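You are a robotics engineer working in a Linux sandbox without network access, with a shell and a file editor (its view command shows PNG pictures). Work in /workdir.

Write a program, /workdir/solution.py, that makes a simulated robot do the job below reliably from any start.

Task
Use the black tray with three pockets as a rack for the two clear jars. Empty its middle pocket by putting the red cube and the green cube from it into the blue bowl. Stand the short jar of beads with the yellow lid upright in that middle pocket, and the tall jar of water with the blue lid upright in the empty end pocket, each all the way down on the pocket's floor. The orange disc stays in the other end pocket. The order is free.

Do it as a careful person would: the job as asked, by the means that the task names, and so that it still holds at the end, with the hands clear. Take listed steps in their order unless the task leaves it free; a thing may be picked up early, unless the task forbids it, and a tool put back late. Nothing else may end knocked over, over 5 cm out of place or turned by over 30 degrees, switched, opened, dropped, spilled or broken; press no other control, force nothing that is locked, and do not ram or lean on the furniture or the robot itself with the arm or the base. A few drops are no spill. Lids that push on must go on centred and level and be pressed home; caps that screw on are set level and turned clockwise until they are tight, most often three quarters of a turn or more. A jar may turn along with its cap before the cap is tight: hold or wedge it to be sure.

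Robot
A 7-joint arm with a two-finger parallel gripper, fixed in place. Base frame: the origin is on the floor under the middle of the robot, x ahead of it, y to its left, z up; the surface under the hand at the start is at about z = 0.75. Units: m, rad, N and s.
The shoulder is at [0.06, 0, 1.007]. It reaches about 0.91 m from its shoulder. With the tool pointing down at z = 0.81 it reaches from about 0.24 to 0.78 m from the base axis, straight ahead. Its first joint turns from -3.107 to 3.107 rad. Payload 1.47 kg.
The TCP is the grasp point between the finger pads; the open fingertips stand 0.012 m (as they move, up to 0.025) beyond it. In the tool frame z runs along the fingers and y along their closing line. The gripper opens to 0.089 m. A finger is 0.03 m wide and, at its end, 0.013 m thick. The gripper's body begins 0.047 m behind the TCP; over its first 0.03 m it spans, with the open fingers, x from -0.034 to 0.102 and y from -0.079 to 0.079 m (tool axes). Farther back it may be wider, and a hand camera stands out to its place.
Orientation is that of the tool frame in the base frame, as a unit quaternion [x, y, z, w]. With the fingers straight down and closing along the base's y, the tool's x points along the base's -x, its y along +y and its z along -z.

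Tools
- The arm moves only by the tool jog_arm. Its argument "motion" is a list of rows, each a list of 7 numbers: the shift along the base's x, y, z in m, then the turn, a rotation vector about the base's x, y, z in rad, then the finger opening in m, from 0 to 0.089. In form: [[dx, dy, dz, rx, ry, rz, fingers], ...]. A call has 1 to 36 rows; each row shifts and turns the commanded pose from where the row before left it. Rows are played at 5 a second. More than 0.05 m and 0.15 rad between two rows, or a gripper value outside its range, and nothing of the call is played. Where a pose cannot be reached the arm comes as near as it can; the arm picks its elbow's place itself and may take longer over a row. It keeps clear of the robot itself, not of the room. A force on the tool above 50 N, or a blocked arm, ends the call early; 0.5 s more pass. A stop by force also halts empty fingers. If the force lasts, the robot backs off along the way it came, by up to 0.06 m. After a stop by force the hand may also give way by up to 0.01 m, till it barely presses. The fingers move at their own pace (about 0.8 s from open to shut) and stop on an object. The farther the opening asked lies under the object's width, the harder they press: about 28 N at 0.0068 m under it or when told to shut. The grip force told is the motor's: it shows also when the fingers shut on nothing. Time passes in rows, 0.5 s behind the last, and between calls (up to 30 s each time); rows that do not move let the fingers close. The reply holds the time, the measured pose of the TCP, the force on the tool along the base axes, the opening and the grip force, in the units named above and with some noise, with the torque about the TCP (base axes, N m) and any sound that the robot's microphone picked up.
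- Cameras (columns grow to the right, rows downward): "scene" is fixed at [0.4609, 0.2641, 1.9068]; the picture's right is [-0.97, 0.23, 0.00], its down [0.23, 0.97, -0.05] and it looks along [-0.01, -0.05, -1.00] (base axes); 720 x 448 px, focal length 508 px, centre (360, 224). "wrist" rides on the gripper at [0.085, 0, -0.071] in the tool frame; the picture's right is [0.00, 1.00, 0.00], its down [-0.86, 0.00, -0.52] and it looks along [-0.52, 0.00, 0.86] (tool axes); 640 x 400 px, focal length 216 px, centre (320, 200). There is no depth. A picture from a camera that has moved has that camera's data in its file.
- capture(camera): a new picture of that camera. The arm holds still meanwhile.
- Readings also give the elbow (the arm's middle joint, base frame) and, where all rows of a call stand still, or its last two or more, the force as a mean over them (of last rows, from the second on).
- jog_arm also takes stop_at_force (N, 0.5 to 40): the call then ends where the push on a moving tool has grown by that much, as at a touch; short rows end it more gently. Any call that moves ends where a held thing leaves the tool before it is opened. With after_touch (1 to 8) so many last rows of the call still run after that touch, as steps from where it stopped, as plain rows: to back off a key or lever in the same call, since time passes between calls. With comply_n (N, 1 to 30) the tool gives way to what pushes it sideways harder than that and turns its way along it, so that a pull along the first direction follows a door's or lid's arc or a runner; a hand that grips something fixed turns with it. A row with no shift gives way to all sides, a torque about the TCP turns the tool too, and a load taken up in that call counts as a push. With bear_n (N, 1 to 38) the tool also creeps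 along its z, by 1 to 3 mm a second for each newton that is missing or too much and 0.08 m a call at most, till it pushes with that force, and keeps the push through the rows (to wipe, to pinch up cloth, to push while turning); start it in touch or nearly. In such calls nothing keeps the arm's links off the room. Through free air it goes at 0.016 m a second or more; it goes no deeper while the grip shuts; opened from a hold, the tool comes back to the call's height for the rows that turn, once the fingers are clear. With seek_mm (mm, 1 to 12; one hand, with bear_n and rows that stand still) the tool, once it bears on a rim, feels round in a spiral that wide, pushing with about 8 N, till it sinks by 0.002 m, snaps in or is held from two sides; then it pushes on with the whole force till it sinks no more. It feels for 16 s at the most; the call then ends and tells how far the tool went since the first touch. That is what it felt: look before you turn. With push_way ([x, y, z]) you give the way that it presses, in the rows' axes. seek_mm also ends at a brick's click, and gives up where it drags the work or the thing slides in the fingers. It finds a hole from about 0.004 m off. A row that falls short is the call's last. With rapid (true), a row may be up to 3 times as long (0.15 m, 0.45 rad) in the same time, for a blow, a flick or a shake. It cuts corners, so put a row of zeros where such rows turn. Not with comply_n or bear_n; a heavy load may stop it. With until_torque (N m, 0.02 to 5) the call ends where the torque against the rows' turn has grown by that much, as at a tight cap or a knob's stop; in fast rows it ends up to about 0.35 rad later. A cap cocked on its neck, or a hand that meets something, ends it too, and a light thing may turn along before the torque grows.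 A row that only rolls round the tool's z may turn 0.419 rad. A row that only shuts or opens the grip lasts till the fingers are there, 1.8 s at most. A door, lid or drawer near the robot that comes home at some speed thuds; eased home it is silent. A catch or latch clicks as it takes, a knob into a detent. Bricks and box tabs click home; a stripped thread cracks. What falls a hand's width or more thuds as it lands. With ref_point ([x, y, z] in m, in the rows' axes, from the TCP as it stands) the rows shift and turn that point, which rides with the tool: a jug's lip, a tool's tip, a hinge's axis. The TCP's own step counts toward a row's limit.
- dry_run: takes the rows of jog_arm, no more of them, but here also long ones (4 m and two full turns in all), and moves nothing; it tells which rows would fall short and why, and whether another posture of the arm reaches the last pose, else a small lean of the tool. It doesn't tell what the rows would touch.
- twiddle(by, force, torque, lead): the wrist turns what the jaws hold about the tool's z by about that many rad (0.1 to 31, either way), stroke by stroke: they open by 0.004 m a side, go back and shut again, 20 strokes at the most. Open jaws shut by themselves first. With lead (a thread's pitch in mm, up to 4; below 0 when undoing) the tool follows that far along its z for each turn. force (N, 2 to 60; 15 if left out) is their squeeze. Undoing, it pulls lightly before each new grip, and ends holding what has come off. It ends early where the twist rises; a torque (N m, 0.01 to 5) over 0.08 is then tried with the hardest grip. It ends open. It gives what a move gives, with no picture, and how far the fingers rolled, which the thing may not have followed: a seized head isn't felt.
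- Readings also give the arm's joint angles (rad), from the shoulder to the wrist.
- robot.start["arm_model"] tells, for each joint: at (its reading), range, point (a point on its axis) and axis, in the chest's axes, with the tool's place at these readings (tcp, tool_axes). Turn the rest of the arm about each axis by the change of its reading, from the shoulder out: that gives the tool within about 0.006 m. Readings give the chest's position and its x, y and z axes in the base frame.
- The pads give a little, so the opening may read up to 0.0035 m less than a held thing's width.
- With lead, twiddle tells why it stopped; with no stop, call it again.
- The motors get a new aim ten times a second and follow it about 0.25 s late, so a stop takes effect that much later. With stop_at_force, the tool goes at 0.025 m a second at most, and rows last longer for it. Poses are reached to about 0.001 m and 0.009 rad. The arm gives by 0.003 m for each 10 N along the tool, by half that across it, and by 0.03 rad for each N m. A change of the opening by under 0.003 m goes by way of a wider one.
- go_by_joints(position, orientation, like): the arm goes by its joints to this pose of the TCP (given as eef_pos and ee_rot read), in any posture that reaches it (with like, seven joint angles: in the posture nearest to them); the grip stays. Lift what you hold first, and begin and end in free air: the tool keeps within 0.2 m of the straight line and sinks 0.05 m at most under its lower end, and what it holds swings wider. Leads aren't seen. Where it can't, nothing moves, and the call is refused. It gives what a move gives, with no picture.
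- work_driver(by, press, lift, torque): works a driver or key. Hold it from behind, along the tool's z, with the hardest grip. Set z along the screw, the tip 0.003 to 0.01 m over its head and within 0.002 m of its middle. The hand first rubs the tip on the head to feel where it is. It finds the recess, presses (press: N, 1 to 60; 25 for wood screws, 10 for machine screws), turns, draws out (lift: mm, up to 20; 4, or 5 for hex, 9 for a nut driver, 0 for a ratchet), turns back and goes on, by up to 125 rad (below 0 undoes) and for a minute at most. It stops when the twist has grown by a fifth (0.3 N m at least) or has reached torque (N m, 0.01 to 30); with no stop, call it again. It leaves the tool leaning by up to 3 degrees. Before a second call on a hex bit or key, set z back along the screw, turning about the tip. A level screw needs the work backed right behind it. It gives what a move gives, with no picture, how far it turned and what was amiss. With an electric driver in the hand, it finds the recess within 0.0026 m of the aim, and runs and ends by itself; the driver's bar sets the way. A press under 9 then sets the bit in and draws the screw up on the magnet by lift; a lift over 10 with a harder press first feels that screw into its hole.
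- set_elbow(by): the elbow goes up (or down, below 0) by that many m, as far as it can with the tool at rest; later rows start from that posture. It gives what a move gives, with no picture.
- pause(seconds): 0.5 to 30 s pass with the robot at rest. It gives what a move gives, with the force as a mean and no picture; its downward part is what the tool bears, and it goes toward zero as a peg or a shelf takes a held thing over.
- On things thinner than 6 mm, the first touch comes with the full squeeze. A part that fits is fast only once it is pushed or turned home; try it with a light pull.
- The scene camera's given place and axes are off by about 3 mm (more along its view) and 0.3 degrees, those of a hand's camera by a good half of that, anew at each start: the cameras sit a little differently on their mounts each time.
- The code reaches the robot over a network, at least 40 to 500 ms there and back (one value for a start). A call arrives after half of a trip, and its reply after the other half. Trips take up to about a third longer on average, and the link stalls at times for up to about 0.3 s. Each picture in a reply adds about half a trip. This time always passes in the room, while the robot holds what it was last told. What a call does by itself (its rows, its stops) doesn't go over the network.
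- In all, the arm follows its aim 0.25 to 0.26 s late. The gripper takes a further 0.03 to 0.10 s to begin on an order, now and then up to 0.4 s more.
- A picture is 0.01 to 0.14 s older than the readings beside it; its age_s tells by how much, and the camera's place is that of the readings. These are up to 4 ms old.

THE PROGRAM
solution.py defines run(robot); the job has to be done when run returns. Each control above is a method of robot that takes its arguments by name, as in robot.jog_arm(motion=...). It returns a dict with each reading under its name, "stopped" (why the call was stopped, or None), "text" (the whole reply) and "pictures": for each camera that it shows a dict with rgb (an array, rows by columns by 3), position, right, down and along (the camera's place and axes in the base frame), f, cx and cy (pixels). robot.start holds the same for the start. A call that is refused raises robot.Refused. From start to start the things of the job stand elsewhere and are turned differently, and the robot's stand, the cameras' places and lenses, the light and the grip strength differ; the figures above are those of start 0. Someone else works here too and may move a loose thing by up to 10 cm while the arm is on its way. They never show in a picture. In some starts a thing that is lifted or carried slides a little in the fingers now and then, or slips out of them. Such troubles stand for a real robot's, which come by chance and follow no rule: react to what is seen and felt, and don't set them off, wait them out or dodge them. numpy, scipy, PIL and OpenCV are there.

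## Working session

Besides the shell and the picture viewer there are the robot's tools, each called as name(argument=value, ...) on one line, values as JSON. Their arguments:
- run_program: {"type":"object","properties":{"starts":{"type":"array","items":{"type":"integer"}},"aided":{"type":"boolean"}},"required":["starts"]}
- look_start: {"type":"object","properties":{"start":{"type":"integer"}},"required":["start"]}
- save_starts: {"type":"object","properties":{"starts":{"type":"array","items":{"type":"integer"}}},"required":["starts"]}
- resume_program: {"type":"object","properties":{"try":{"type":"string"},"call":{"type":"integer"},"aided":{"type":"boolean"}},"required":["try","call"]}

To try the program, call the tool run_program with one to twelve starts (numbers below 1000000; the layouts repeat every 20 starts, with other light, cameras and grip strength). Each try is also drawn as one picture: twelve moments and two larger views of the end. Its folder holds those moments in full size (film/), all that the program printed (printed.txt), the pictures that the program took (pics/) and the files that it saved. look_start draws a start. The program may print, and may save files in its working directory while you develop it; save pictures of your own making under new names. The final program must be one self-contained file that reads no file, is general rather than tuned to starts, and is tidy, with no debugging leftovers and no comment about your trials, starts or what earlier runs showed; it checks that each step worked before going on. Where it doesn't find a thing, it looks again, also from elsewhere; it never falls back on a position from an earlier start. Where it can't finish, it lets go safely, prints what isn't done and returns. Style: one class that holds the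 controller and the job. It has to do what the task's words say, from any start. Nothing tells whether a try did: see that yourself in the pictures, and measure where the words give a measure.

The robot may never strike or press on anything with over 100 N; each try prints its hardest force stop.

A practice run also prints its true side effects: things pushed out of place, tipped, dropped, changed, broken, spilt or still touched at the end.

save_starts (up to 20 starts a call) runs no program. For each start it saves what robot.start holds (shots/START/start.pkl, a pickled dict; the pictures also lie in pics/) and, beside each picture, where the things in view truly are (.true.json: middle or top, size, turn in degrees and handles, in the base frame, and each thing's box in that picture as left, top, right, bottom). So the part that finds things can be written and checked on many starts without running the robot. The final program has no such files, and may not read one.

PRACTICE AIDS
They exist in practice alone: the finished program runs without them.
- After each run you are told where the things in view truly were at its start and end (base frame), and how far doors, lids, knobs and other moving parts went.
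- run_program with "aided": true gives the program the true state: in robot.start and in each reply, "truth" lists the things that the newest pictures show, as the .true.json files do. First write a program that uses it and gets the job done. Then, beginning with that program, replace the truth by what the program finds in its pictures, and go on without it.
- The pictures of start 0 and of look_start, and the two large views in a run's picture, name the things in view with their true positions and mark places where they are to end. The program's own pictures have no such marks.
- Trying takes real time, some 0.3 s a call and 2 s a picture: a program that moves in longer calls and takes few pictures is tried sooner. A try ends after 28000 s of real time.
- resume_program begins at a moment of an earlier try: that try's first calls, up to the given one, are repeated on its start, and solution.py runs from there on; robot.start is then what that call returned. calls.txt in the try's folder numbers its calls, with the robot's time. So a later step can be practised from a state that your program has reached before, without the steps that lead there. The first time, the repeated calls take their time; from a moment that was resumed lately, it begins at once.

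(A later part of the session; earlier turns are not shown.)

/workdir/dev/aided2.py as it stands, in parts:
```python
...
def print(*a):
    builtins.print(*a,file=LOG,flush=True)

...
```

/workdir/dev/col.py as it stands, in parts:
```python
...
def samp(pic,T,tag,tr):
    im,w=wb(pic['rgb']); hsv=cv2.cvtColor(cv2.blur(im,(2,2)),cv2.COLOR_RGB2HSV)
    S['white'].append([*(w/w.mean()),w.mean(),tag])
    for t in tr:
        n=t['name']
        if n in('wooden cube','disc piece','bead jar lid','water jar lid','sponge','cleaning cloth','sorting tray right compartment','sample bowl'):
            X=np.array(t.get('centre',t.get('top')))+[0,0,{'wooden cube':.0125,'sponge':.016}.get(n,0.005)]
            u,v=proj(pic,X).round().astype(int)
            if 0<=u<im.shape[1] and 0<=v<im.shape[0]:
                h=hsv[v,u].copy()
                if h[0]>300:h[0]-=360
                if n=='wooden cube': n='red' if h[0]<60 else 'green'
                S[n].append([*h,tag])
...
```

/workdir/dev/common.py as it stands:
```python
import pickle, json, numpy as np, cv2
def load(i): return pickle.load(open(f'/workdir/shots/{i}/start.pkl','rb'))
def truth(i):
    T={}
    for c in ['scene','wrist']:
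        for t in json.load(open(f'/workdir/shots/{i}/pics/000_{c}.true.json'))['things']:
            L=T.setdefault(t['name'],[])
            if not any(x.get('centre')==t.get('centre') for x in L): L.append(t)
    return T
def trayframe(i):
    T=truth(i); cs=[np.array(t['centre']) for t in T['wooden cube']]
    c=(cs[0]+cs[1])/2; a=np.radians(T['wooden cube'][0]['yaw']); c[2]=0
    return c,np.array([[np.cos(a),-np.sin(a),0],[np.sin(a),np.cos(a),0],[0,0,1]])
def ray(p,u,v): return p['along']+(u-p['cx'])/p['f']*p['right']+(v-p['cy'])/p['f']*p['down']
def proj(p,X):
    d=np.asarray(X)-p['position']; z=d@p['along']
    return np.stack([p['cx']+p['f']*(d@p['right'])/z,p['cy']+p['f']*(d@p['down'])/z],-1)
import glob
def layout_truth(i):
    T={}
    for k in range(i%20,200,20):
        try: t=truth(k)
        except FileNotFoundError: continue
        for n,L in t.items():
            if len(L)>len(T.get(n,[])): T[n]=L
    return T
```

View /workdir/dev/s2.png

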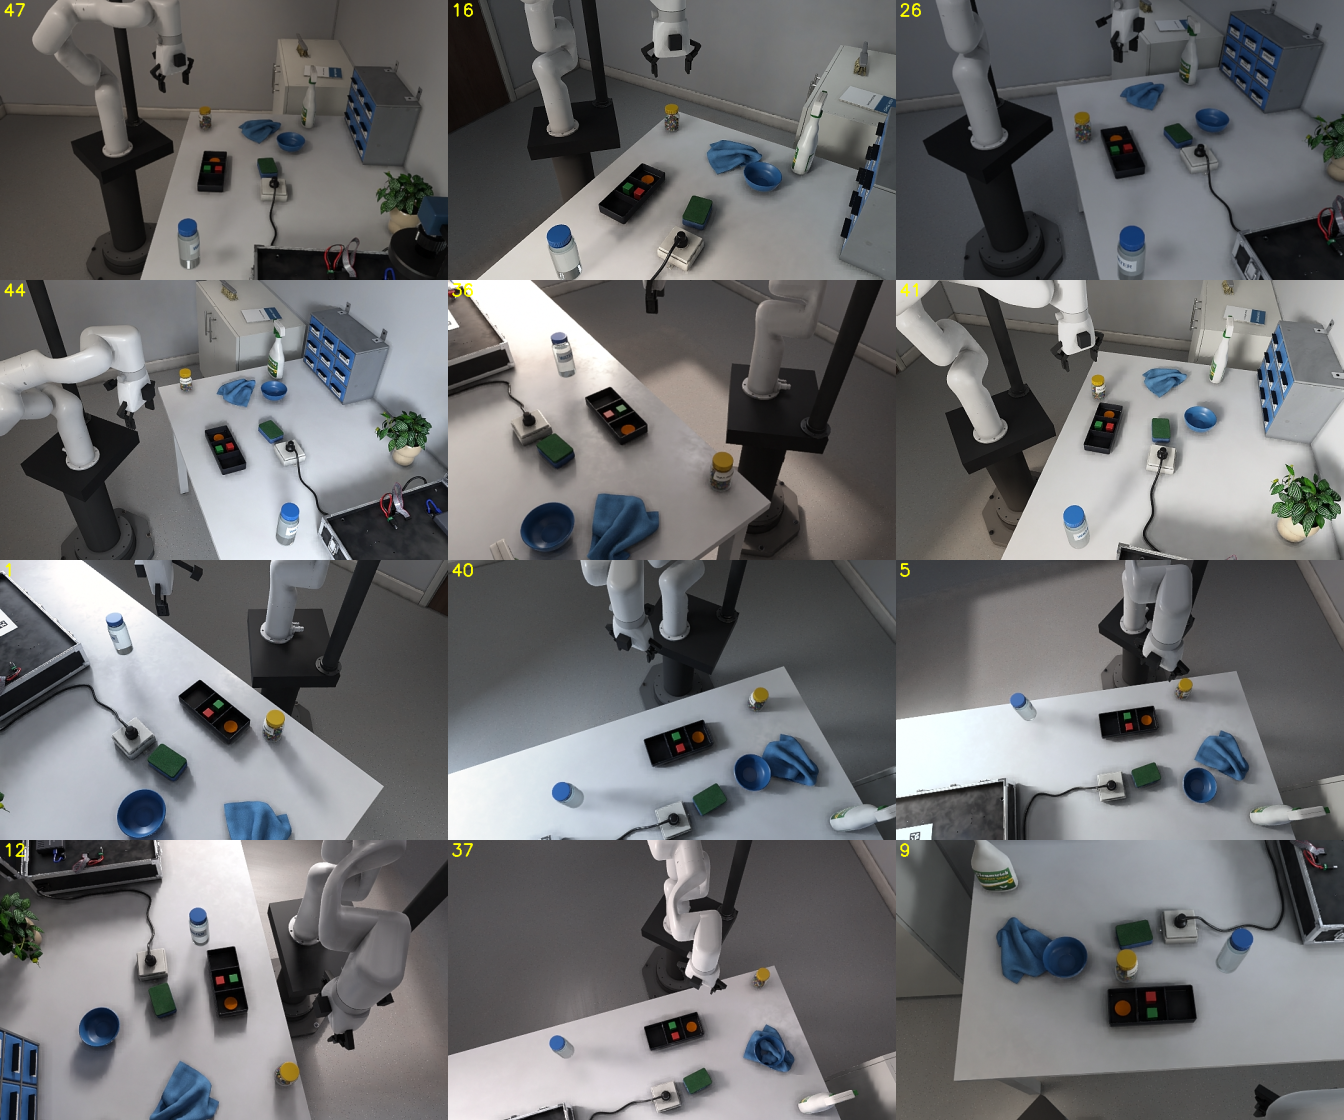

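View /workdir/dev/s.png

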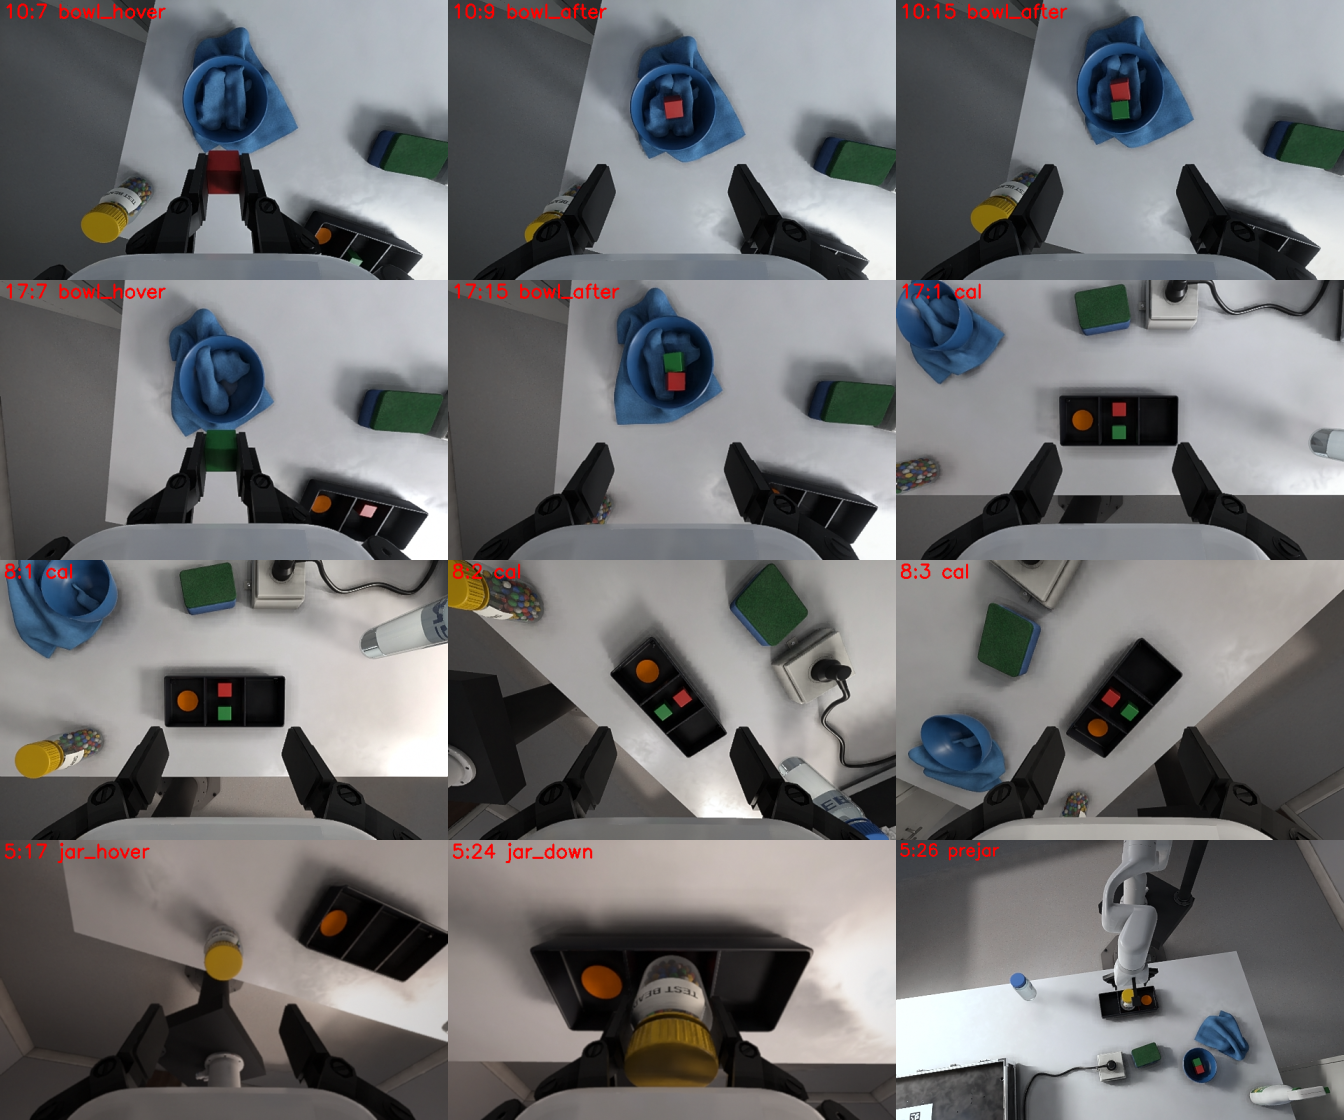

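```bash
cd /workdir
cat > dev/per.py <<'E'
from types import SimpleNamespace

import cv2
import numpy as np
from scipy.optimize import least_squares
from scipy.spatial.transform import Rotation

UP = np.array([0.0, 0.0, 1.0])
TRAY = (0.224, 0.096, 0.032)
POCKET = (0.068, 0.088)
PITCH = 0.0737
FLOOR = 0.0035
CUBE = 0.025
DISC = (0.0205, 0.005)
BOWL = (0.059, 0.046)
LID = 0.015
JARS = {"bead jar": SimpleNamespace(radius=0.030, height=0.096, lid=0.0255, pocket=0),
        "water jar": SimpleNamespace(radius=0.031, height=0.151, lid=0.0263, pocket=1)}
CUBES = ("red cube", "green cube")
HUES = {"red cube": (1, 12), "disc": (27, 9), "bead jar": (46, 10), "green cube": (131, 25),
        "water jar": (214, 18), "bowl": (214, 18)}


class P:
    def __init__(self):
        self.table = 0.75
        self.mount = np.zeros(6)
        self.shoulder = np.array([0.06, 0, 1.007])

    @staticmethod
    def heading(yaw):
        return np.array([np.cos(yaw), np.sin(yaw), 0.0])

    @staticmethod
    def spin(yaw):
        return Rotation.from_rotvec(yaw * UP).as_matrix()

    @staticmethod
    def box(xs, ys, zs):
        return np.array([[x, y, z] for x in xs for y in ys for z in zs], float)

    @staticmethod
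    def drum(radius, heights, count=36):
        a = np.linspace(0, 2 * np.pi, count, endpoint=False)
        return np.vstack([np.column_stack([radius * np.cos(a), radius * np.sin(a), np.full(count, z)]) for z in heights])

    def shape(self, name):
        if name in CUBES:
            return self.box((-CUBE / 2, CUBE / 2), (-CUBE / 2, CUBE / 2), (0, CUBE))
        if name in JARS:
            jar = JARS[name]
            return self.drum(jar.lid, (jar.height - LID, jar.height))
        if name == "disc":
            return self.drum(DISC[0], (0, DISC[1]))
        corner = self.drum(0.005, (0, TRAY[2]), 12)
        return np.vstack([corner + c for c in self.box(*[(-s / 2 + 0.005, s / 2 - 0.005) for s in TRAY[:2]], (0,))])

    @staticmethod
    def fingertip(gap):
        return np.sqrt(0.055 ** 2 - (gap / 2 - 0.009) ** 2) - 0.030

    def finger_parts(self, gap):
        tip, y = self.fingertip(gap), gap / 2
        pad = [(y, tip), (y + 0.013, tip), (y + 0.013, tip - 0.03), (y, tip - 0.04)]
        link = [(y + 0.013, tip - 0.03), (y + 0.035, tip - 0.056), (y + 0.035, tip - 0.068), (0.045, -0.07), (0.015, -0.07), (y, tip - 0.04)]
        return [np.array([[x, side * a, b] for a, b in part for x in (-half, half)])
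                for part, half in ((pad, 0.015), (link, 0.019)) for side in (-1, 1)]

    def make_view(self, picture, wrist, tool=None, gap=None):
        rgb = picture["rgb"].astype(np.float32)
        pixels = rgb[::4, ::4].reshape(-1, 3)
        high, low = pixels.max(1), pixels.min(1)
        pale = (high < 245) & (low > 0.75 * high) & (high >= np.percentile(high, 50))
        image = rgb / (np.median(pixels[pale], 0) if pale.sum() > 50 else 200.0)
        hue, sat, value = cv2.split(cv2.cvtColor(cv2.GaussianBlur(image.astype(np.float32), (0, 0), 0.7), cv2.COLOR_RGB2HSV))
        vivid = np.clip(sat * value / (value + 0.12) / 0.5, 0, 1)
        maps = {name: vivid * np.clip(2 - 2 * np.abs((hue - mid + 180) % 360 - 180) / (1.5 * width), 0, 1)
                for name, (mid, width) in HUES.items()}
        maps["tray"] = np.clip((0.62 - value) / 0.45, 0, 1)
        view = SimpleNamespace(image=image, maps=maps, wrist=wrist, f=picture["f"],
                               centre=np.array([picture["cx"], picture["cy"]]) - OFF,
                               position=np.array(picture["position"], float),
                               axes=np.array([picture[k] for k in ("right", "down", "along")], float),
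                               free=np.ones(value.shape, np.uint8))
        if wrist:
            view.free[int(0.875 * len(value)):] = 0
            for part in self.finger_parts(gap):
                self.hide(view, part @ tool[1].T + tool[0])
        return view

    def camera(self, view, mount=None):
        if not view.wrist:
            return view.position, view.axes
        mount = self.mount if mount is None else mount
        return view.position + mount[:3] @ view.axes, Rotation.from_rotvec(mount[3:]).as_matrix() @ view.axes

    def project(self, view, points, mount=None):
        position, axes = self.camera(view, mount)
        local = (points - position) @ axes.T
        return view.centre + view.f * local[..., :2] / np.maximum(local[..., 2:], 0.01)

    def cast(self, view, pixel, z):
        position, axes = self.camera(view)
        ray = np.append((pixel - view.centre) / view.f, 1.0) @ axes
        return position + ray * (z - position[2]) / min(ray[2], -1e-3)

    def outline(self, view, points, mount=None):
        pixels = self.project(view, points, mount)
        return pixels[cv2.convexHull(pixels.astype(np.float32), returnPoints=False)[:, 0]]

    def hide(self, view, points):
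        polygon = np.clip(self.outline(view, points), -9999, 9999).round().astype(np.int32)
        cv2.fillConvexPoly(view.free, polygon, 0)
        cv2.polylines(view.free, [polygon], True, 0, 12)

    @staticmethod
    def sample(image, pixels):
        pixels = pixels.astype(np.float32)
        return cv2.remap(image, pixels[..., 0], pixels[..., 1], cv2.INTER_LINEAR)

    @staticmethod
    def sides(polygon):
        step = np.roll(polygon, -1, 0) - polygon
        length = np.maximum(np.linalg.norm(step, axis=1), 1e-9)
        return step, length, np.column_stack([step[:, 1], -step[:, 0]]) / length[:, None]

    def outside(self, polygon, pixels):
        _, length, normal = self.sides(polygon)
        return (pixels @ normal.T - (polygon * normal).sum(1))[:, length > 0.01].max(1)

    def edges(self, view, name, polygon, span):
        """Edge pixels of the thing's colour near an outline, and how many were sought."""
        step, length, normal = self.sides(polygon)
        ends = np.cumsum(length)
        at = (np.arange(120) + 0.5) * ends[-1] / 120
        side = np.searchsorted(ends, at)
        base = polygon[side] + step[side] * (1 - (ends[side] - at) / length[side])[:, None]
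        offsets = np.arange(-span - 1, span + 1.01, 0.5)
        rays = base[:, None] + offsets[:, None] * normal[side][:, None]
        seen = self.sample(view.free, rays).min(1) > 0
        profile = self.sample(view.maps[name], rays)
        fall = np.maximum(profile[:, :-4] - profile[:, 4:], 0)
        peak = fall.argmax(1)
        weight = fall ** 2 * (np.abs(np.arange(fall.shape[1]) - peak[:, None]) <= 3)
        shift = weight @ offsets[2:-2] / (weight.sum(1) + 1e-9)
        good = seen & (fall.max(1) > 0.12)
        return (base + shift[:, None] * normal[side])[good], seen.sum()

    def fit(self, view, name, place, guess, spread):
        """Fits place(parameters), a set of model points, to the thing's outline in a view."""
        guess, spread = np.array(guess, float), np.array(spread, float)
        x = np.zeros(len(guess))
        size = np.sqrt(cv2.contourArea(self.outline(view, place(guess)).astype(np.float32)))
        for share in (0.2, 0.1, 0.04):
            pixels, sought = self.edges(view, name, self.outline(view, place(guess + x * spread)), np.clip(round(share * size), 2, 14))
            if len(pixels) < 20:
                return None
            def misfit(v):
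                return np.append(self.outside(self.outline(view, place(guess + v * spread)), pixels), v)
            x = least_squares(misfit, x, loss="cauchy", f_scale=max(1.0, 0.1 * share * size), diff_step=None, max_nfev=20, xtol=1e-3, ftol=1e-3).x
        close = np.abs(misfit(x)[:len(pixels)]) < max(1.5, 0.025 * size)
        return SimpleNamespace(x=guess + x * spread, pixels=pixels[close], support=close.sum() / sought, seen=sought / 120)

    def placed(self, name, pose):
        return self.shape(name) @ self.spin(pose[3]).T + pose[:3]

    def overlap(self, view, polygon, blob):
        model = np.zeros(blob.shape, np.uint8)
        cv2.fillConvexPoly(model, (np.clip(polygon, -9999, 9999) * 16).astype(np.int32), 1, shift=4)
        model = (model & view.free) > 0
        return (model & blob).sum() / max((model | blob).sum(), 1)

    def blobs(self, view, name):
        mask = ((view.maps[name] > 0.5) & (view.free > 0)).astype(np.uint8)
        count, labels, stats, middles = cv2.connectedComponentsWithStats(cv2.morphologyEx(mask, cv2.MORPH_OPEN, np.ones((3, 3))))
        return [(labels == i, middles[i]) for i in range(1, count) if stats[i, cv2.CC_STAT_AREA] >= 15]

    def find_coloured(self, view, name, z, near=None, within=0.2, lift=1e-4):
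        shape = self.shape(name)
        middle = shape[:, 2].mean()
        found = []
        for blob, pixel in self.blobs(view, name):
            spot = self.cast(view, pixel, z + middle)
            if np.linalg.norm((spot - self.shoulder)[:2]) > 1.0 or (near is not None and np.linalg.norm(spot[:2] - near[:2]) > within):
                continue
            pose = np.array([spot[0], spot[1], z, 0.0])
            area = cv2.contourArea(self.outline(view, self.placed(name, pose)).astype(np.float32))
            if not 0.3 < blob.sum() / area < 2.5:
                continue
            if name in CUBES:
                pose[3] = max(np.arange(0, np.pi / 2, np.pi / 16), key=lambda a: self.overlap(view, self.outline(view, self.placed(name, [*pose[:3], a])), blob))
            fit = self.fit(view, name, lambda v: self.placed(name, v), pose, (0.01, 0.01, lift, 0.5 if name in CUBES else 1e-4))
            if fit:
                fit.score = self.overlap(view, self.outline(view, self.placed(name, fit.x)), blob)
                found.append(fit)
        return sorted(found, key=lambda f: -f.score)

    def plan_view(self, view, image, z, near, within, cell):
        ticks = np.arange(-within, within + cell / 2, cell)
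        x, y = np.meshgrid(near[0] + ticks, near[1] + ticks)
        grid = np.stack([x, y, np.full_like(x, z)], -1)
        pixels = self.project(view, grid)
        return grid, self.sample(image, pixels), self.sample(view.free, pixels).astype(np.float32)

    def find_bowl(self, view, near=None, within=0.2):
        if near is None:
            near, within = self.shoulder, 1.0
        cell = 0.002
        grid, plan, free = self.plan_view(view, np.dstack([view.image, view.maps["bowl"]]).astype(np.float32), self.table + BOWL[1], near, within + BOWL[0], cell)
        plan = cv2.GaussianBlur(plan, (0, 0), 0.8)
        level = np.log(plan[..., :3] + 0.1)
        gx, gy = np.gradient(level, axis=1), np.gradient(level, axis=0)
        free = cv2.erode(free, np.ones((5, 5)))
        power = cv2.blur((gx ** 2 + gy ** 2).sum(2), (3, 3)) + 0.05 ** 2
        even = cv2.blur((gx ** 2 - gy ** 2).sum(2), (3, 3)) / power * free
        odd = cv2.blur((2 * gx * gy).sum(2), (3, 3)) / power * free
        x, y = np.meshgrid(*[np.arange(-34, 35) * cell] * 2)
        radius, angle = np.hypot(x, y), np.arctan2(y, x)
        ring = np.exp(-0.5 * ((radius - BOWL[0]) / cell) ** 2)
        inner = (radius < BOWL[0] - cell) * radius
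        def mean(image, kernel, total):
            return cv2.filter2D(image, -1, (kernel / total.sum()).astype(np.float32), borderType=cv2.BORDER_CONSTANT)
        seen = mean(free, ring, ring)
        rim = (mean(even, ring * np.cos(2 * angle), ring) + mean(odd, ring * np.sin(2 * angle), ring)) / np.maximum(seen, 0.6)
        blue = mean(np.minimum(2 * plan[..., 3], 1) * free, inner, inner) / np.maximum(mean(free, inner, inner), 0.3)
        score = rim * np.clip(2 * blue - 0.7, 0, 1)
        best = np.unravel_index(score.argmax(), score.shape)
        return SimpleNamespace(x=np.array([*grid[best][:2], self.table, 0.0]), score=score[best], seen=seen[best], map=score, grid=grid)

    def find_tray(self, view, near=None, within=0.2):
        if near is None:
            near, within = self.shoulder, 0.9
        cell = 0.005
        solid = np.maximum.reduce([view.maps["tray"] * (1 - view.maps["bowl"]), view.maps["disc"], view.maps["red cube"], view.maps["green cube"]])
        grid, plan, free = self.plan_view(view, solid, self.table + 0.7 * TRAY[2], near, within + TRAY[0] / 2, cell)
        plan = (plan - 0.5) * free
        x, y = np.meshgrid(*[np.arange(-30, 31) * cell] * 2)
        best = (-1.0, None)
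        for yaw in np.arange(0, np.pi, np.pi / 30):
            out = np.maximum(np.abs(x * np.cos(yaw) + y * np.sin(yaw)) - TRAY[0] / 2, np.abs(y * np.cos(yaw) - x * np.sin(yaw)) - TRAY[1] / 2)
            inner, ring = out < 0, (out > 0) & (out < 0.025)
            score = cv2.filter2D(plan, -1, (inner / inner.sum() - ring / ring.sum()).astype(np.float32), borderType=cv2.BORDER_CONSTANT)
            at = np.unravel_index(score.argmax(), score.shape)
            if score[at] > best[0]:
                best = (score[at], np.array([*grid[at][:2], self.table, yaw]))
        fit = self.fit(view, "tray", lambda v: self.placed("tray", v), best[1], (0.01, 0.01, 1e-4, 0.1))
        if fit:
            fit.score = best[0]
        return fit
OFF = 0.5
E
cat > dev/t1.py <<'E'
from common import *
import per, time
from scipy.spatial.transform import Rotation
p=per.P(); np.set_printoptions(precision=1,suppress=True,linewidth=170)
rows=[]
for i in range(60):
    s=load(i); T=layout_truth(i); c,R=trayframe(i%20)
    w=s['pictures']['wrist']; Rt=Rotation.from_quat(s['ee_rot']).as_matrix()
    if i<6: print((Rt.T@(w['position']-s['eef_pos']))*1000,(Rt.T@w['along'])*1000)
    t0=time.time()
    v=p.make_view(s['pictures']['scene'],False)
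    o=f'{i:2d} '
    def show(f,tr): 
        if not f: return '   --none--     '
        e=np.linalg.norm(f.x[:2]-tr[:2])*1000
        return f"{'!' if e>20 else ' '}{e:4.0f} s{f.score:.2f} {getattr(f,'support',0):.2f} "
    o+='tray'+show(p.find_tray(v),c)+'bowl'+show(p.find_bowl(v),np.array(T['sample bowl'][0]['centre']))
    for n in('bead jar','water jar'):
        F=p.find_coloured(v,n,0.75); o+=n[:4]+show(F[0] if F else None,np.array(T[n][0]['centre']))+(f'({F[1].score:.2f})' if len(F)>1 else '      ')
    F=p.find_coloured(v,'disc',0.7535); o+='disc'+show(F[0] if F else None,c-R[:,0]*0.0737)
    print(o,f'{time.time()-t0:.1f}s')
E
cd dev; python3 t1.py
```

```text
[ 85.9  -0.9 -71.9] [-518.2    0.4  855.3]
 0 tray   10 s0.77 0.56 bowl    5 s0.91 0.00 bead    4 s0.96 1.00       wate    3 s0.88 1.00       disc    5 s0.88 0.84  3.0s
[ 85.7   0.2 -71.9] [-517.7    0.4  855.5]
 1 tray    6 s0.65 0.93 bowl    3 s0.93 0.00 bead    4 s0.97 1.00       wate    5 s0.40 1.00       disc    3 s0.89 1.00  2.0s
[ 83.9  -0.2 -71.9] [-516.4    1.   856.3]
 2 tray    4 s0.81 0.88 bowl    5 s0.91 0.00 bead    3 s0.96 1.00       wate    4 s0.88 1.00       disc    3 s0.80 0.56  1.8s
[ 84.6  -0.6 -71.8] [-518.1   -1.8  855.3]
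 3 tray    2 s0.80 0.93 bowl    2 s0.93 0.00 bead    3 s0.95 1.00       wate    2 s0.98 1.00       disc    2 s0.93 1.00  2.1s
[ 84.8   0.5 -71.6] [-515.4    0.7  856.9]
 4 tray    5 s0.83 0.98 bowl    6 s0.93 0.00 bead    8 s0.94 1.00       wate    3 s0.92 1.00       disc    9 s0.74 0.47  1.8s
[ 84.3  -0.5 -71.5] [-515.9    0.6  856.6]
 5 tray    1 s0.70 0.95 bowl    2 s0.92 0.00 bead    3 s0.93 0.99       wate    4 s0.93 1.00       disc    4 s0.91 1.00  1.8s
 6 tray    6 s0.77 0.78 bowl    4 s0.92 0.00 bead    5 s0.91 0.97       wate    4 s0.94 1.00       disc    4 s0.94 1.00  1.8s
 7 tray    8 s0.70 0.90 bowl    9 s0.94 0.00 bead    7 s0.96 1.00       wate    7 s0.91 1.00       disc    8 s0.92 1.00  1.7s
 8 tray    7 s0.84 0.99 bowl    8 s0.84 0.00 bead    8 s0.96 0.96       wate    8 s0.95 1.00       disc    7 s0.96 1.00  1.7s
 9 tray    8 s0.77 1.00 bowl    8 s0.88 0.00 bead    8 s0.94 1.00       wate   10 s0.95 1.00       disc    6 s0.95 1.00  1.7s
10 tray    1 s0.74 0.96 bowl    3 s0.81 0.00 bead    2 s0.94 0.97       wate    1 s0.94 1.00       disc    1 s0.96 1.00  1.8s
11 tray    9 s0.76 0.99 bowl   10 s0.87 0.00 bead    9 s0.35 0.50       wate    9 s0.95 1.00       disc   10 s0.82 0.58  1.9s
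12 tray    1 s0.76 0.93 bowl    6 s0.91 0.00 bead    2 s0.94 0.97       wate    3 s0.91 1.00 (0.54)disc    3 s0.97 0.99  2.3s
13 tray    2 s0.75 0.97 bowl    1 s0.91 0.00 bead    1 s0.98 1.00       wate    1 s0.93 1.00       disc    2 s0.86 0.83  1.9s
14 tray    4 s0.77 0.70 bowl    3 s0.88 0.00 bead    4 s0.95 1.00       wate    5 s0.93 1.00       disc    6 s0.82 0.57  1.9s
15 tray    4 s0.82 0.90 bowl    5 s0.92 0.00 bead    7 s0.92 0.94       wate    7 s0.98 1.00 (0.24)disc   10 s0.76 0.53  2.0s
16 tray!1293 s0.65 0.42 bowl    4 s0.80 0.00 bead    6 s0.94 0.97       wate    4 s0.96 1.00       disc    6 s0.89 1.00  1.9s
17 tray    7 s0.67 0.68 bowl    6 s0.80 0.00 bead   10 s0.95 1.00       wate    8 s0.95 1.00       disc   --none--      2.0s
18 tray    8 s0.77 0.73 bowl   10 s0.84 0.00 bead    8 s0.95 1.00       wate    5 s0.98 1.00 (0.28)disc    9 s0.85 0.64  2.1s
19 tray    1 s0.79 0.97 bowl    3 s0.87 0.00 bead    2 s0.91 0.91       wate    1 s0.97 1.00 (0.38)disc    1 s0.92 0.93  2.2s
20 tray    4 s0.87 1.00 bowl    5 s0.87 0.00 bead    5 s0.96 1.00       wate    2 s0.97 1.00 (0.52)disc    5 s0.90 0.95  1.9s
21 tray    5 s0.81 0.90 bowl    3 s0.92 0.00 bead    4 s0.97 1.00       wate    6 s0.91 1.00       disc    4 s0.95 1.00  2.3s
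22 tray   10 s0.84 1.00 bowl   11 s0.92 0.00 bead    6 s0.97 1.00       wate    8 s0.94 1.00       disc    8 s0.88 0.74  1.8s
23 tray   10 s0.74 0.82 bowl    9 s0.93 0.00 bead    8 s0.95 0.93       wate    9 s0.91 1.00       disc    8 s0.94 0.99  1.9s
24 tray    3 s0.84 1.00 bowl    2 s0.89 0.00 bead    2 s0.97 1.00       wate    4 s0.92 1.00       disc    2 s0.94 1.00  1.9s
25 tray   11 s0.76 0.93 bowl   12 s0.92 0.00 bead    8 s0.90 1.00       wate    7 s0.93 1.00       disc   10 s0.82 0.62  1.9s
26 tray   12 s0.72 0.99 bowl   14 s0.91 0.00 bead   12 s0.90 0.90       wate    3 s0.97 1.00 (0.32)disc!  21 s0.78 0.80  2.0s
27 tray    8 s0.84 1.00 bowl    9 s0.91 0.00 bead    9 s0.97 1.00       wate    6 s0.96 1.00       disc   10 s0.88 0.98  1.7s
28 tray    7 s0.66 0.73 bowl   10 s0.78 0.00 bead    5 s0.91 1.00       wate    6 s0.95 1.00       disc   --none--      1.8s
29 tray    7 s0.70 0.91 bowl    9 s0.88 0.00 bead   10 s0.98 1.00       wate    9 s0.92 1.00       disc   12 s0.84 0.61  2.2s
30 tray    8 s0.84 0.97 bowl    9 s0.84 0.00 bead    6 s0.95 0.98       wate    8 s0.95 1.00       disc    8 s0.87 0.80  1.9s
31 tray    2 s0.80 0.94 bowl    0 s0.90 0.00 bead    1 s0.93 1.00       wate    3 s0.92 1.00       disc    1 s0.87 0.88  1.7s
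32 tray    7 s0.80 0.95 bowl    4 s0.90 0.00 bead    5 s0.97 1.00       wate    4 s0.91 1.00 (0.32)disc    4 s0.96 1.00  2.0s
33 tray    4 s0.86 1.00 bowl    6 s0.85 0.00 bead    7 s0.96 1.00       wate    4 s0.96 1.00       disc    3 s0.85 0.79  1.8s
34 tray    6 s0.79 0.98 bowl    5 s0.89 0.00 bead    3 s0.69 0.68       wate    4 s0.90 1.00       disc    7 s0.86 0.75  1.8s
35 tray    7 s0.83 0.97 bowl    7 s0.91 0.00 bead    6 s0.96 1.00       wate    6 s0.93 1.00       disc    6 s0.89 0.82  1.8s
36 tray!1216 s0.63 0.57 bowl    1 s0.89 0.00 bead    3 s0.95 1.00       wate    2 s0.41 0.69 (0.26)disc    8 s0.84 0.92  1.8s
37 tray    3 s0.83 0.99 bowl    4 s0.77 0.00 bead    3 s0.95 1.00       wate    7 s0.92 1.00       disc    6 s0.87 0.88  1.8s
38 tray    4 s0.76 0.94 bowl    7 s0.79 0.00 bead    4 s0.95 1.00       wate    5 s0.94 1.00 (0.34)disc    6 s0.93 1.00  2.0s
39 tray    5 s0.81 1.00 bowl    8 s0.92 0.00 bead    7 s0.93 0.96       wate    5 s0.93 0.99 (0.47)disc    6 s0.97 1.00  1.9s
40 tray    7 s0.65 0.89 bowl   10 s0.91 0.00 bead   10 s0.96 1.00       wate   10 s0.94 1.00       disc   11 s0.95 1.00  1.8s
41 tray    2 s0.72 0.83 bowl    3 s0.88 0.00 bead    6 s0.95 1.00       wate    4 s0.98 1.00       disc    2 s0.87 1.00  2.1s
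42 tray    6 s0.77 1.00 bowl    4 s0.92 0.00 bead    1 s0.97 1.00       wate    4 s0.91 1.00       disc    3 s0.86 0.62  1.9s
43 tray    5 s0.85 1.00 bowl    6 s0.92 0.00 bead    4 s0.95 0.99       wate    5 s0.95 1.00       disc    6 s0.84 0.63  1.6s
44 tray   10 s0.73 1.00 bowl   10 s0.87 0.00 bead    7 s0.84 0.71       wate    4 s0.96 1.00 (0.29)disc   13 s0.81 1.00  1.8s
45 tray    5 s0.83 0.93 bowl    8 s0.91 0.00 bead    6 s0.95 1.00       wate    5 s0.89 1.00       disc    7 s0.77 0.51  1.6s
46 tray    7 s0.78 1.00 bowl    9 s0.93 0.00 bead   10 s0.69 0.82       wate    8 s0.89 1.00       disc    7 s0.83 0.72  1.8s
47 tray   15 s0.72 0.79 bowl   19 s0.83 0.00 bead!  25 s0.92 1.00       wate   16 s0.95 1.00 (0.27)disc   14 s0.78 1.00  1.7s
48 tray    3 s0.77 0.98 bowl    2 s0.87 0.00 bead    3 s0.97 1.00       wate    6 s0.94 1.00       disc    4 s0.92 1.00  1.7s
49 tray    7 s0.78 0.93 bowl    9 s0.90 0.00 bead    6 s0.97 1.00       wate    3 s0.96 1.00 (0.32)disc    8 s0.95 1.00  1.7s
50 tray    3 s0.76 0.88 bowl    1 s0.83 0.00 bead    3 s0.96 0.98       wate    1 s0.93 1.00       disc    4 s0.82 0.57  1.6s
51 tray    2 s0.77 0.70 bowl    4 s0.89 0.00 bead    5 s0.96 1.00       wate    4 s0.90 1.00       disc    5 s0.82 0.58  1.8s
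52 tray    9 s0.73 0.86 bowl    6 s0.93 0.00 bead    6 s0.96 0.97       wate    8 s0.89 1.00       disc    6 s0.84 0.68  1.7s
53 tray    3 s0.78 0.97 bowl    4 s0.91 0.00 bead    4 s0.94 1.00       wate    3 s0.93 1.00       disc    3 s0.82 0.68  1.8s
54 tray    1 s0.85 1.00 bowl    1 s0.87 0.00 bead    1 s0.97 0.99       wate    1 s0.92 1.00       disc    2 s0.90 0.85  1.6s
55 tray    1 s0.70 0.71 bowl    1 s0.93 0.00 bead    3 s0.96 1.00       wate    3 s0.94 0.96 (0.30)disc    2 s0.96 1.00  1.7s
56 tray    4 s0.76 1.00 bowl    1 s0.91 0.00 bead    3 s0.96 1.00       wate    1 s0.89 1.00       disc    0 s0.83 0.68  1.6s
57 tray    6 s0.84 0.98 bowl    7 s0.84 0.00 bead    6 s0.93 1.00       wate    6 s0.92 1.00       disc    6 s0.89 0.88  1.6s
58 tray    6 s0.79 0.97 bowl    7 s0.88 0.00 bead    4 s0.96 1.00       wate    4 s0.94 1.00       disc    6 s0.83 0.60  1.8s
59 tray    3 s0.68 0.88 bowl    3 s0.92 0.00 bead    3 s0.97 1.00       wate    5 s0.93 1.00       disc    3 s0.87 0.73  1.5s
```

```bash
cd /workdir/dev; cat >> per.py <<'E'
def calibrate(self, views, fits, bias=True):
    start = np.array([*np.mean([f.x[:2] for f in fits],0), self.table, fits[0].x[3]])
    spread = np.array([0.002]*3+[0.003]*3+[0.02,0.02,ZS,0.1,0.5])
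    def misfit(v):
        x = v*spread; pts = self.placed('tray', start+x[6:10])
        return np.concatenate([0.5*(self.outside(self.outline(w, pts, x[:6]), f.pixels)-x[10]) for w,f in zip(views,fits)]+[v*0.5])
    r = least_squares(misfit, np.zeros(11), loss='soft_l1', f_scale=0.4)
    x = r.x*spread
    return x[:6], start+x[6:10], x[10], np.median(np.abs(r.fun[:-11]))*2
ZS=0.002
P.calibrate=calibrate
E
cat > t2.py <<'E'
from common import *
import per, time, sys
from scipy.spatial.transform import Rotation
np.set_printoptions(precision=1,suppress=True,linewidth=170)
def mk(p,l):
    r=l['read']; return p.make_view(l['pic'],True,(np.array(r['eef_pos']),Rotation.from_quat(r['ee_rot']).as_matrix()),r['finger_gap'])
if __name__=='__main__':
  for off in (0.5,0.0):
    per.OFF=off; E=[]
    for d in sorted(glob.glob('/workdir/runs/00[45]*')):
        L=pickle.load(open(d+'/log.pkl','rb')); p=per.P()
        c,R=trayframe(int(d.split('start')[1]))
        V=[mk(p,l) for l in L if l['tag']=='cal']; F=[p.find_tray(v,c) for v in V]
        for f in F[1:]: f.x[3]=F[0].x[3]
        m,x,b,rms=p.calibrate(V,F)
        e=(x[:2]-c[:2])*1000; E.append(e)
        print(d[-7:],'raw',[((f.x[:2]-c[:2])*1000).round(1).tolist() for f in F],'mount',m*1000,'err',e,'z',round(x[2]*1000-750,1),'yaw',round(np.degrees(x[3]),2),'bias',round(b,2),'rms',round(rms,2))
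    print(off,np.mean(E,0),np.std(E,0)*10)
E
python3 t2.py
```

```text
_start1 raw [[-1.8, 0.3], [4.4, -2.1], [-4.2, -0.0]] mount [-1.5 -0.6 -2.9  0.1 -0.5  0. ] err [-1.8  1.5] z -0.3 yaw 135.1 bias -0.52 rms 0.28
_start2 raw [[0.5, 0.3], [-0.2, 0.3], [0.5, 2.1]] mount [ 0.1  0.5 -0.9 -1.5  1.   0.1] err [0.8 0.5] z 1.6 yaw 45.16 bias -0.93 rms 0.22
_start4 raw [[-2.8, 0.7], [-2.0, -1.7], [-3.0, 2.4]] mount [ 1.2 -0.4 -1.4 -3.4 -0.8 -0.1] err [-0.8  0.8] z 2.7 yaw 134.96 bias -0.47 rms 0.2
start10 raw [[0.5, 2.5], [0.0, -1.2], [0.0, 1.0]] mount [-2.3  1.3 -4.   1.2 -9.2 -1. ] err [0.2 0.5] z 3.3 yaw 134.98 bias -0.54 rms 0.35
start12 raw [[1.5, -0.6], [2.4, -4.0], [0.7, 0.2]] mount [-1.2 -0.6 -7.6  2.4 -0.3  0.1] err [2.1 0.1] z -0.2 yaw 90.31 bias 1.59 rms 0.35
start17 raw [[0.1, 4.2], [-3.1, 0.3], [0.7, 3.2]] mount [ 2.6  3.2 -4.9 -0.9 -1.2 -0.3] err [0.1 0.4] z 1.8 yaw 135.14 bias -0.69 rms 0.21
_start3 raw [[-0.4, -2.6], [1.1, -2.3], [-1.8, -0.6]] mount [ 0.6 -1.3 -1.5 -1.8  4.   0.6] err [ 0.1 -0.7] z -0.5 yaw 135.23 bias -0.03 rms 0.22
_start5 raw [[0.7, 3.2], [9.5, -3.9], [0.9, 3.0]] mount [ -1.1  -2.6 -17.8   1.3  -1.3  -0.2] err [5.7 1.2] z 0.6 yaw 135.39 bias 2.09 rms 0.55
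_start6 raw [[3.1, 2.0], [2.5, 4.3], [1.7, -0.5]] mount [-1.5  2.  -0.4  1.8  0.5  0.2] err [0.2 1.5] z -0.4 yaw 135.05 bias -0.37 rms 0.19
_start8 raw [[0.9, -1.8], [2.1, -0.4], [-1.6, -2.1]] mount [-1.1  0.3 -0.6 -1.4  1.7  0.2] err [-0.1 -0.4] z 0.8 yaw 134.97 bias -0.66 rms 0.2
_start9 raw [[-1.0, -0.9], [1.6, -1.2], [-3.1, 1.0]] mount [ 0.  -1.5 -2.9 -1.6  0.3  0.1] err [0.3 0.8] z 0.3 yaw 135.16 bias -0.37 rms 0.25
0.5 [0.6 0.6] [18.5  6.8]
_start1 raw [[-1.8, 1.3], [3.9, -1.7], [-3.5, 0.5]] mount [-0.9 -0.1 -2.9  0.6 -0.8  0. ] err [-1.8  1.5] z -0.3 yaw 135.1 bias -0.5 rms 0.28
_start2 raw [[1.4, 0.3], [0.2, 1.0], [1.1, 1.4]] mount [ 0.6  1.  -1.1 -0.8  0.5  0.1] err [0.8 0.5] z 1.7 yaw 45.14 bias -0.92 rms 0.22
_start4 raw [[-2.8, 1.6], [-2.6, -1.2], [-2.3, 3.0]] mount [ 1.7 -0.1 -1.5 -2.3 -1.3 -0.2] err [-0.7  0.8] z 2.7 yaw 134.95 bias -0.46 rms 0.19
start10 raw [[0.5, 3.4], [-0.7, -0.7], [0.7, 1.5]] mount [ -1.9   1.8  -4.    1.7 -10.3  -1. ] err [0.2 0.5] z 3.2 yaw 134.97 bias -0.54 rms 0.33
start12 raw [[2.2, 0.1], [2.3, -3.3], [1.6, 0.2]] mount [-0.7 -0.2 -7.6  3.4 -0.8  0.1] err [2.1 0.1] z -0.1 yaw 90.27 bias 1.53 rms 0.37
start17 raw [[0.1, 5.1], [-3.8, 0.8], [1.4, 3.8]] mount [ 3.1  3.8 -5.1 -0.5 -1.7 -0.3] err [0.2 0.3] z 1.8 yaw 135.12 bias -0.67 rms 0.21
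_start3 raw [[-0.4, -1.7], [0.5, -1.7], [-1.1, 0.1]] mount [ 0.9 -0.9 -1.7 -1.1  3.   0.6] err [ 0.1 -0.7] z -0.5 yaw 135.21 bias 0.03 rms 0.22
_start5 raw [[0.7, 4.2], [4.8, 0.6], [1.7, 3.8]] mount [ 0.3 -0.4 -9.3  3.1  1.   0.4] err [2.1 2. ] z -2.2 yaw 135.43 bias 1.42 rms 0.41
_start6 raw [[3.1, 3.0], [2.1, 4.7], [2.4, 0.0]] mount [-1.   2.4 -0.5  2.5  0.2  0.1] err [0.2 1.5] z -0.4 yaw 135.03 bias -0.36 rms 0.2
_start8 raw [[0.9, -0.9], [1.1, -0.7], [-0.9, -1.5]] mount [-0.6  0.7 -0.7 -0.8  1.1  0.2] err [-0.  -0.5] z 0.9 yaw 134.96 bias -0.68 rms 0.2
_start9 raw [[-1.0, 0.0], [1.0, -0.7], [-2.4, 1.6]] mount [ 0.5 -1.1 -3.  -0.9 -0.2  0.1] err [0.3 0.8] z 0.2 yaw 135.14 bias -0.33 rms 0.24
0.0 [0.3 0.6] [10.5  7.9]
```

```bash
cd /workdir/dev; cat > v1.py <<'E'
from t2 import *
def crop(v,poly,pts,S=3,W=230,H=180):
    c=poly.mean(0); x0,y0=int(c[0]-W/2),int(c[1]-H/2)
    im=(np.clip(v.image*0.8,0,1)**0.75*255).astype(np.uint8)[...,::-1]
    im=cv2.warpAffine(im,np.array([[S,0,-S*x0],[0,S,-S*y0]],float),(W*S,H*S),flags=cv2.INTER_CUBIC)
    f=lambda q:((q-[x0,y0])*S*16).astype(np.int32)
    cv2.polylines(im,[f(poly)],True,(0,200,0),1,cv2.LINE_AA,4)
    for q in f(pts): cv2.circle(im,tuple(int(a) for a in q),20,(0,0,255),-1,cv2.LINE_AA,4)
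    return im
if __name__=='__main__':
    ims=[]
    for d,k in (('005_start5',1),('005_start5',2),('005_start12',2),('004_start1',2),('005_start10',1),('005_start10',2)):
        L=pickle.load(open('/workdir/runs/'+d+'/log.pkl','rb')); p=per.P(); c,R=trayframe(int(d.split('start')[1]))
        v=mk(p,L[k]); f=p.find_tray(v,c); poly=p.outline(v,p.placed('tray',f.x))
        ims.append(crop(v,poly,p.edges(v,'tray',poly,3)[0],S=3,W=200,H=160))
    cv2.imwrite('s.png',np.vstack([np.hstack(ims[k:k+2]) for k in range(0,6,2)]))
E
python3 v1.py
```

```text
(no output)
```

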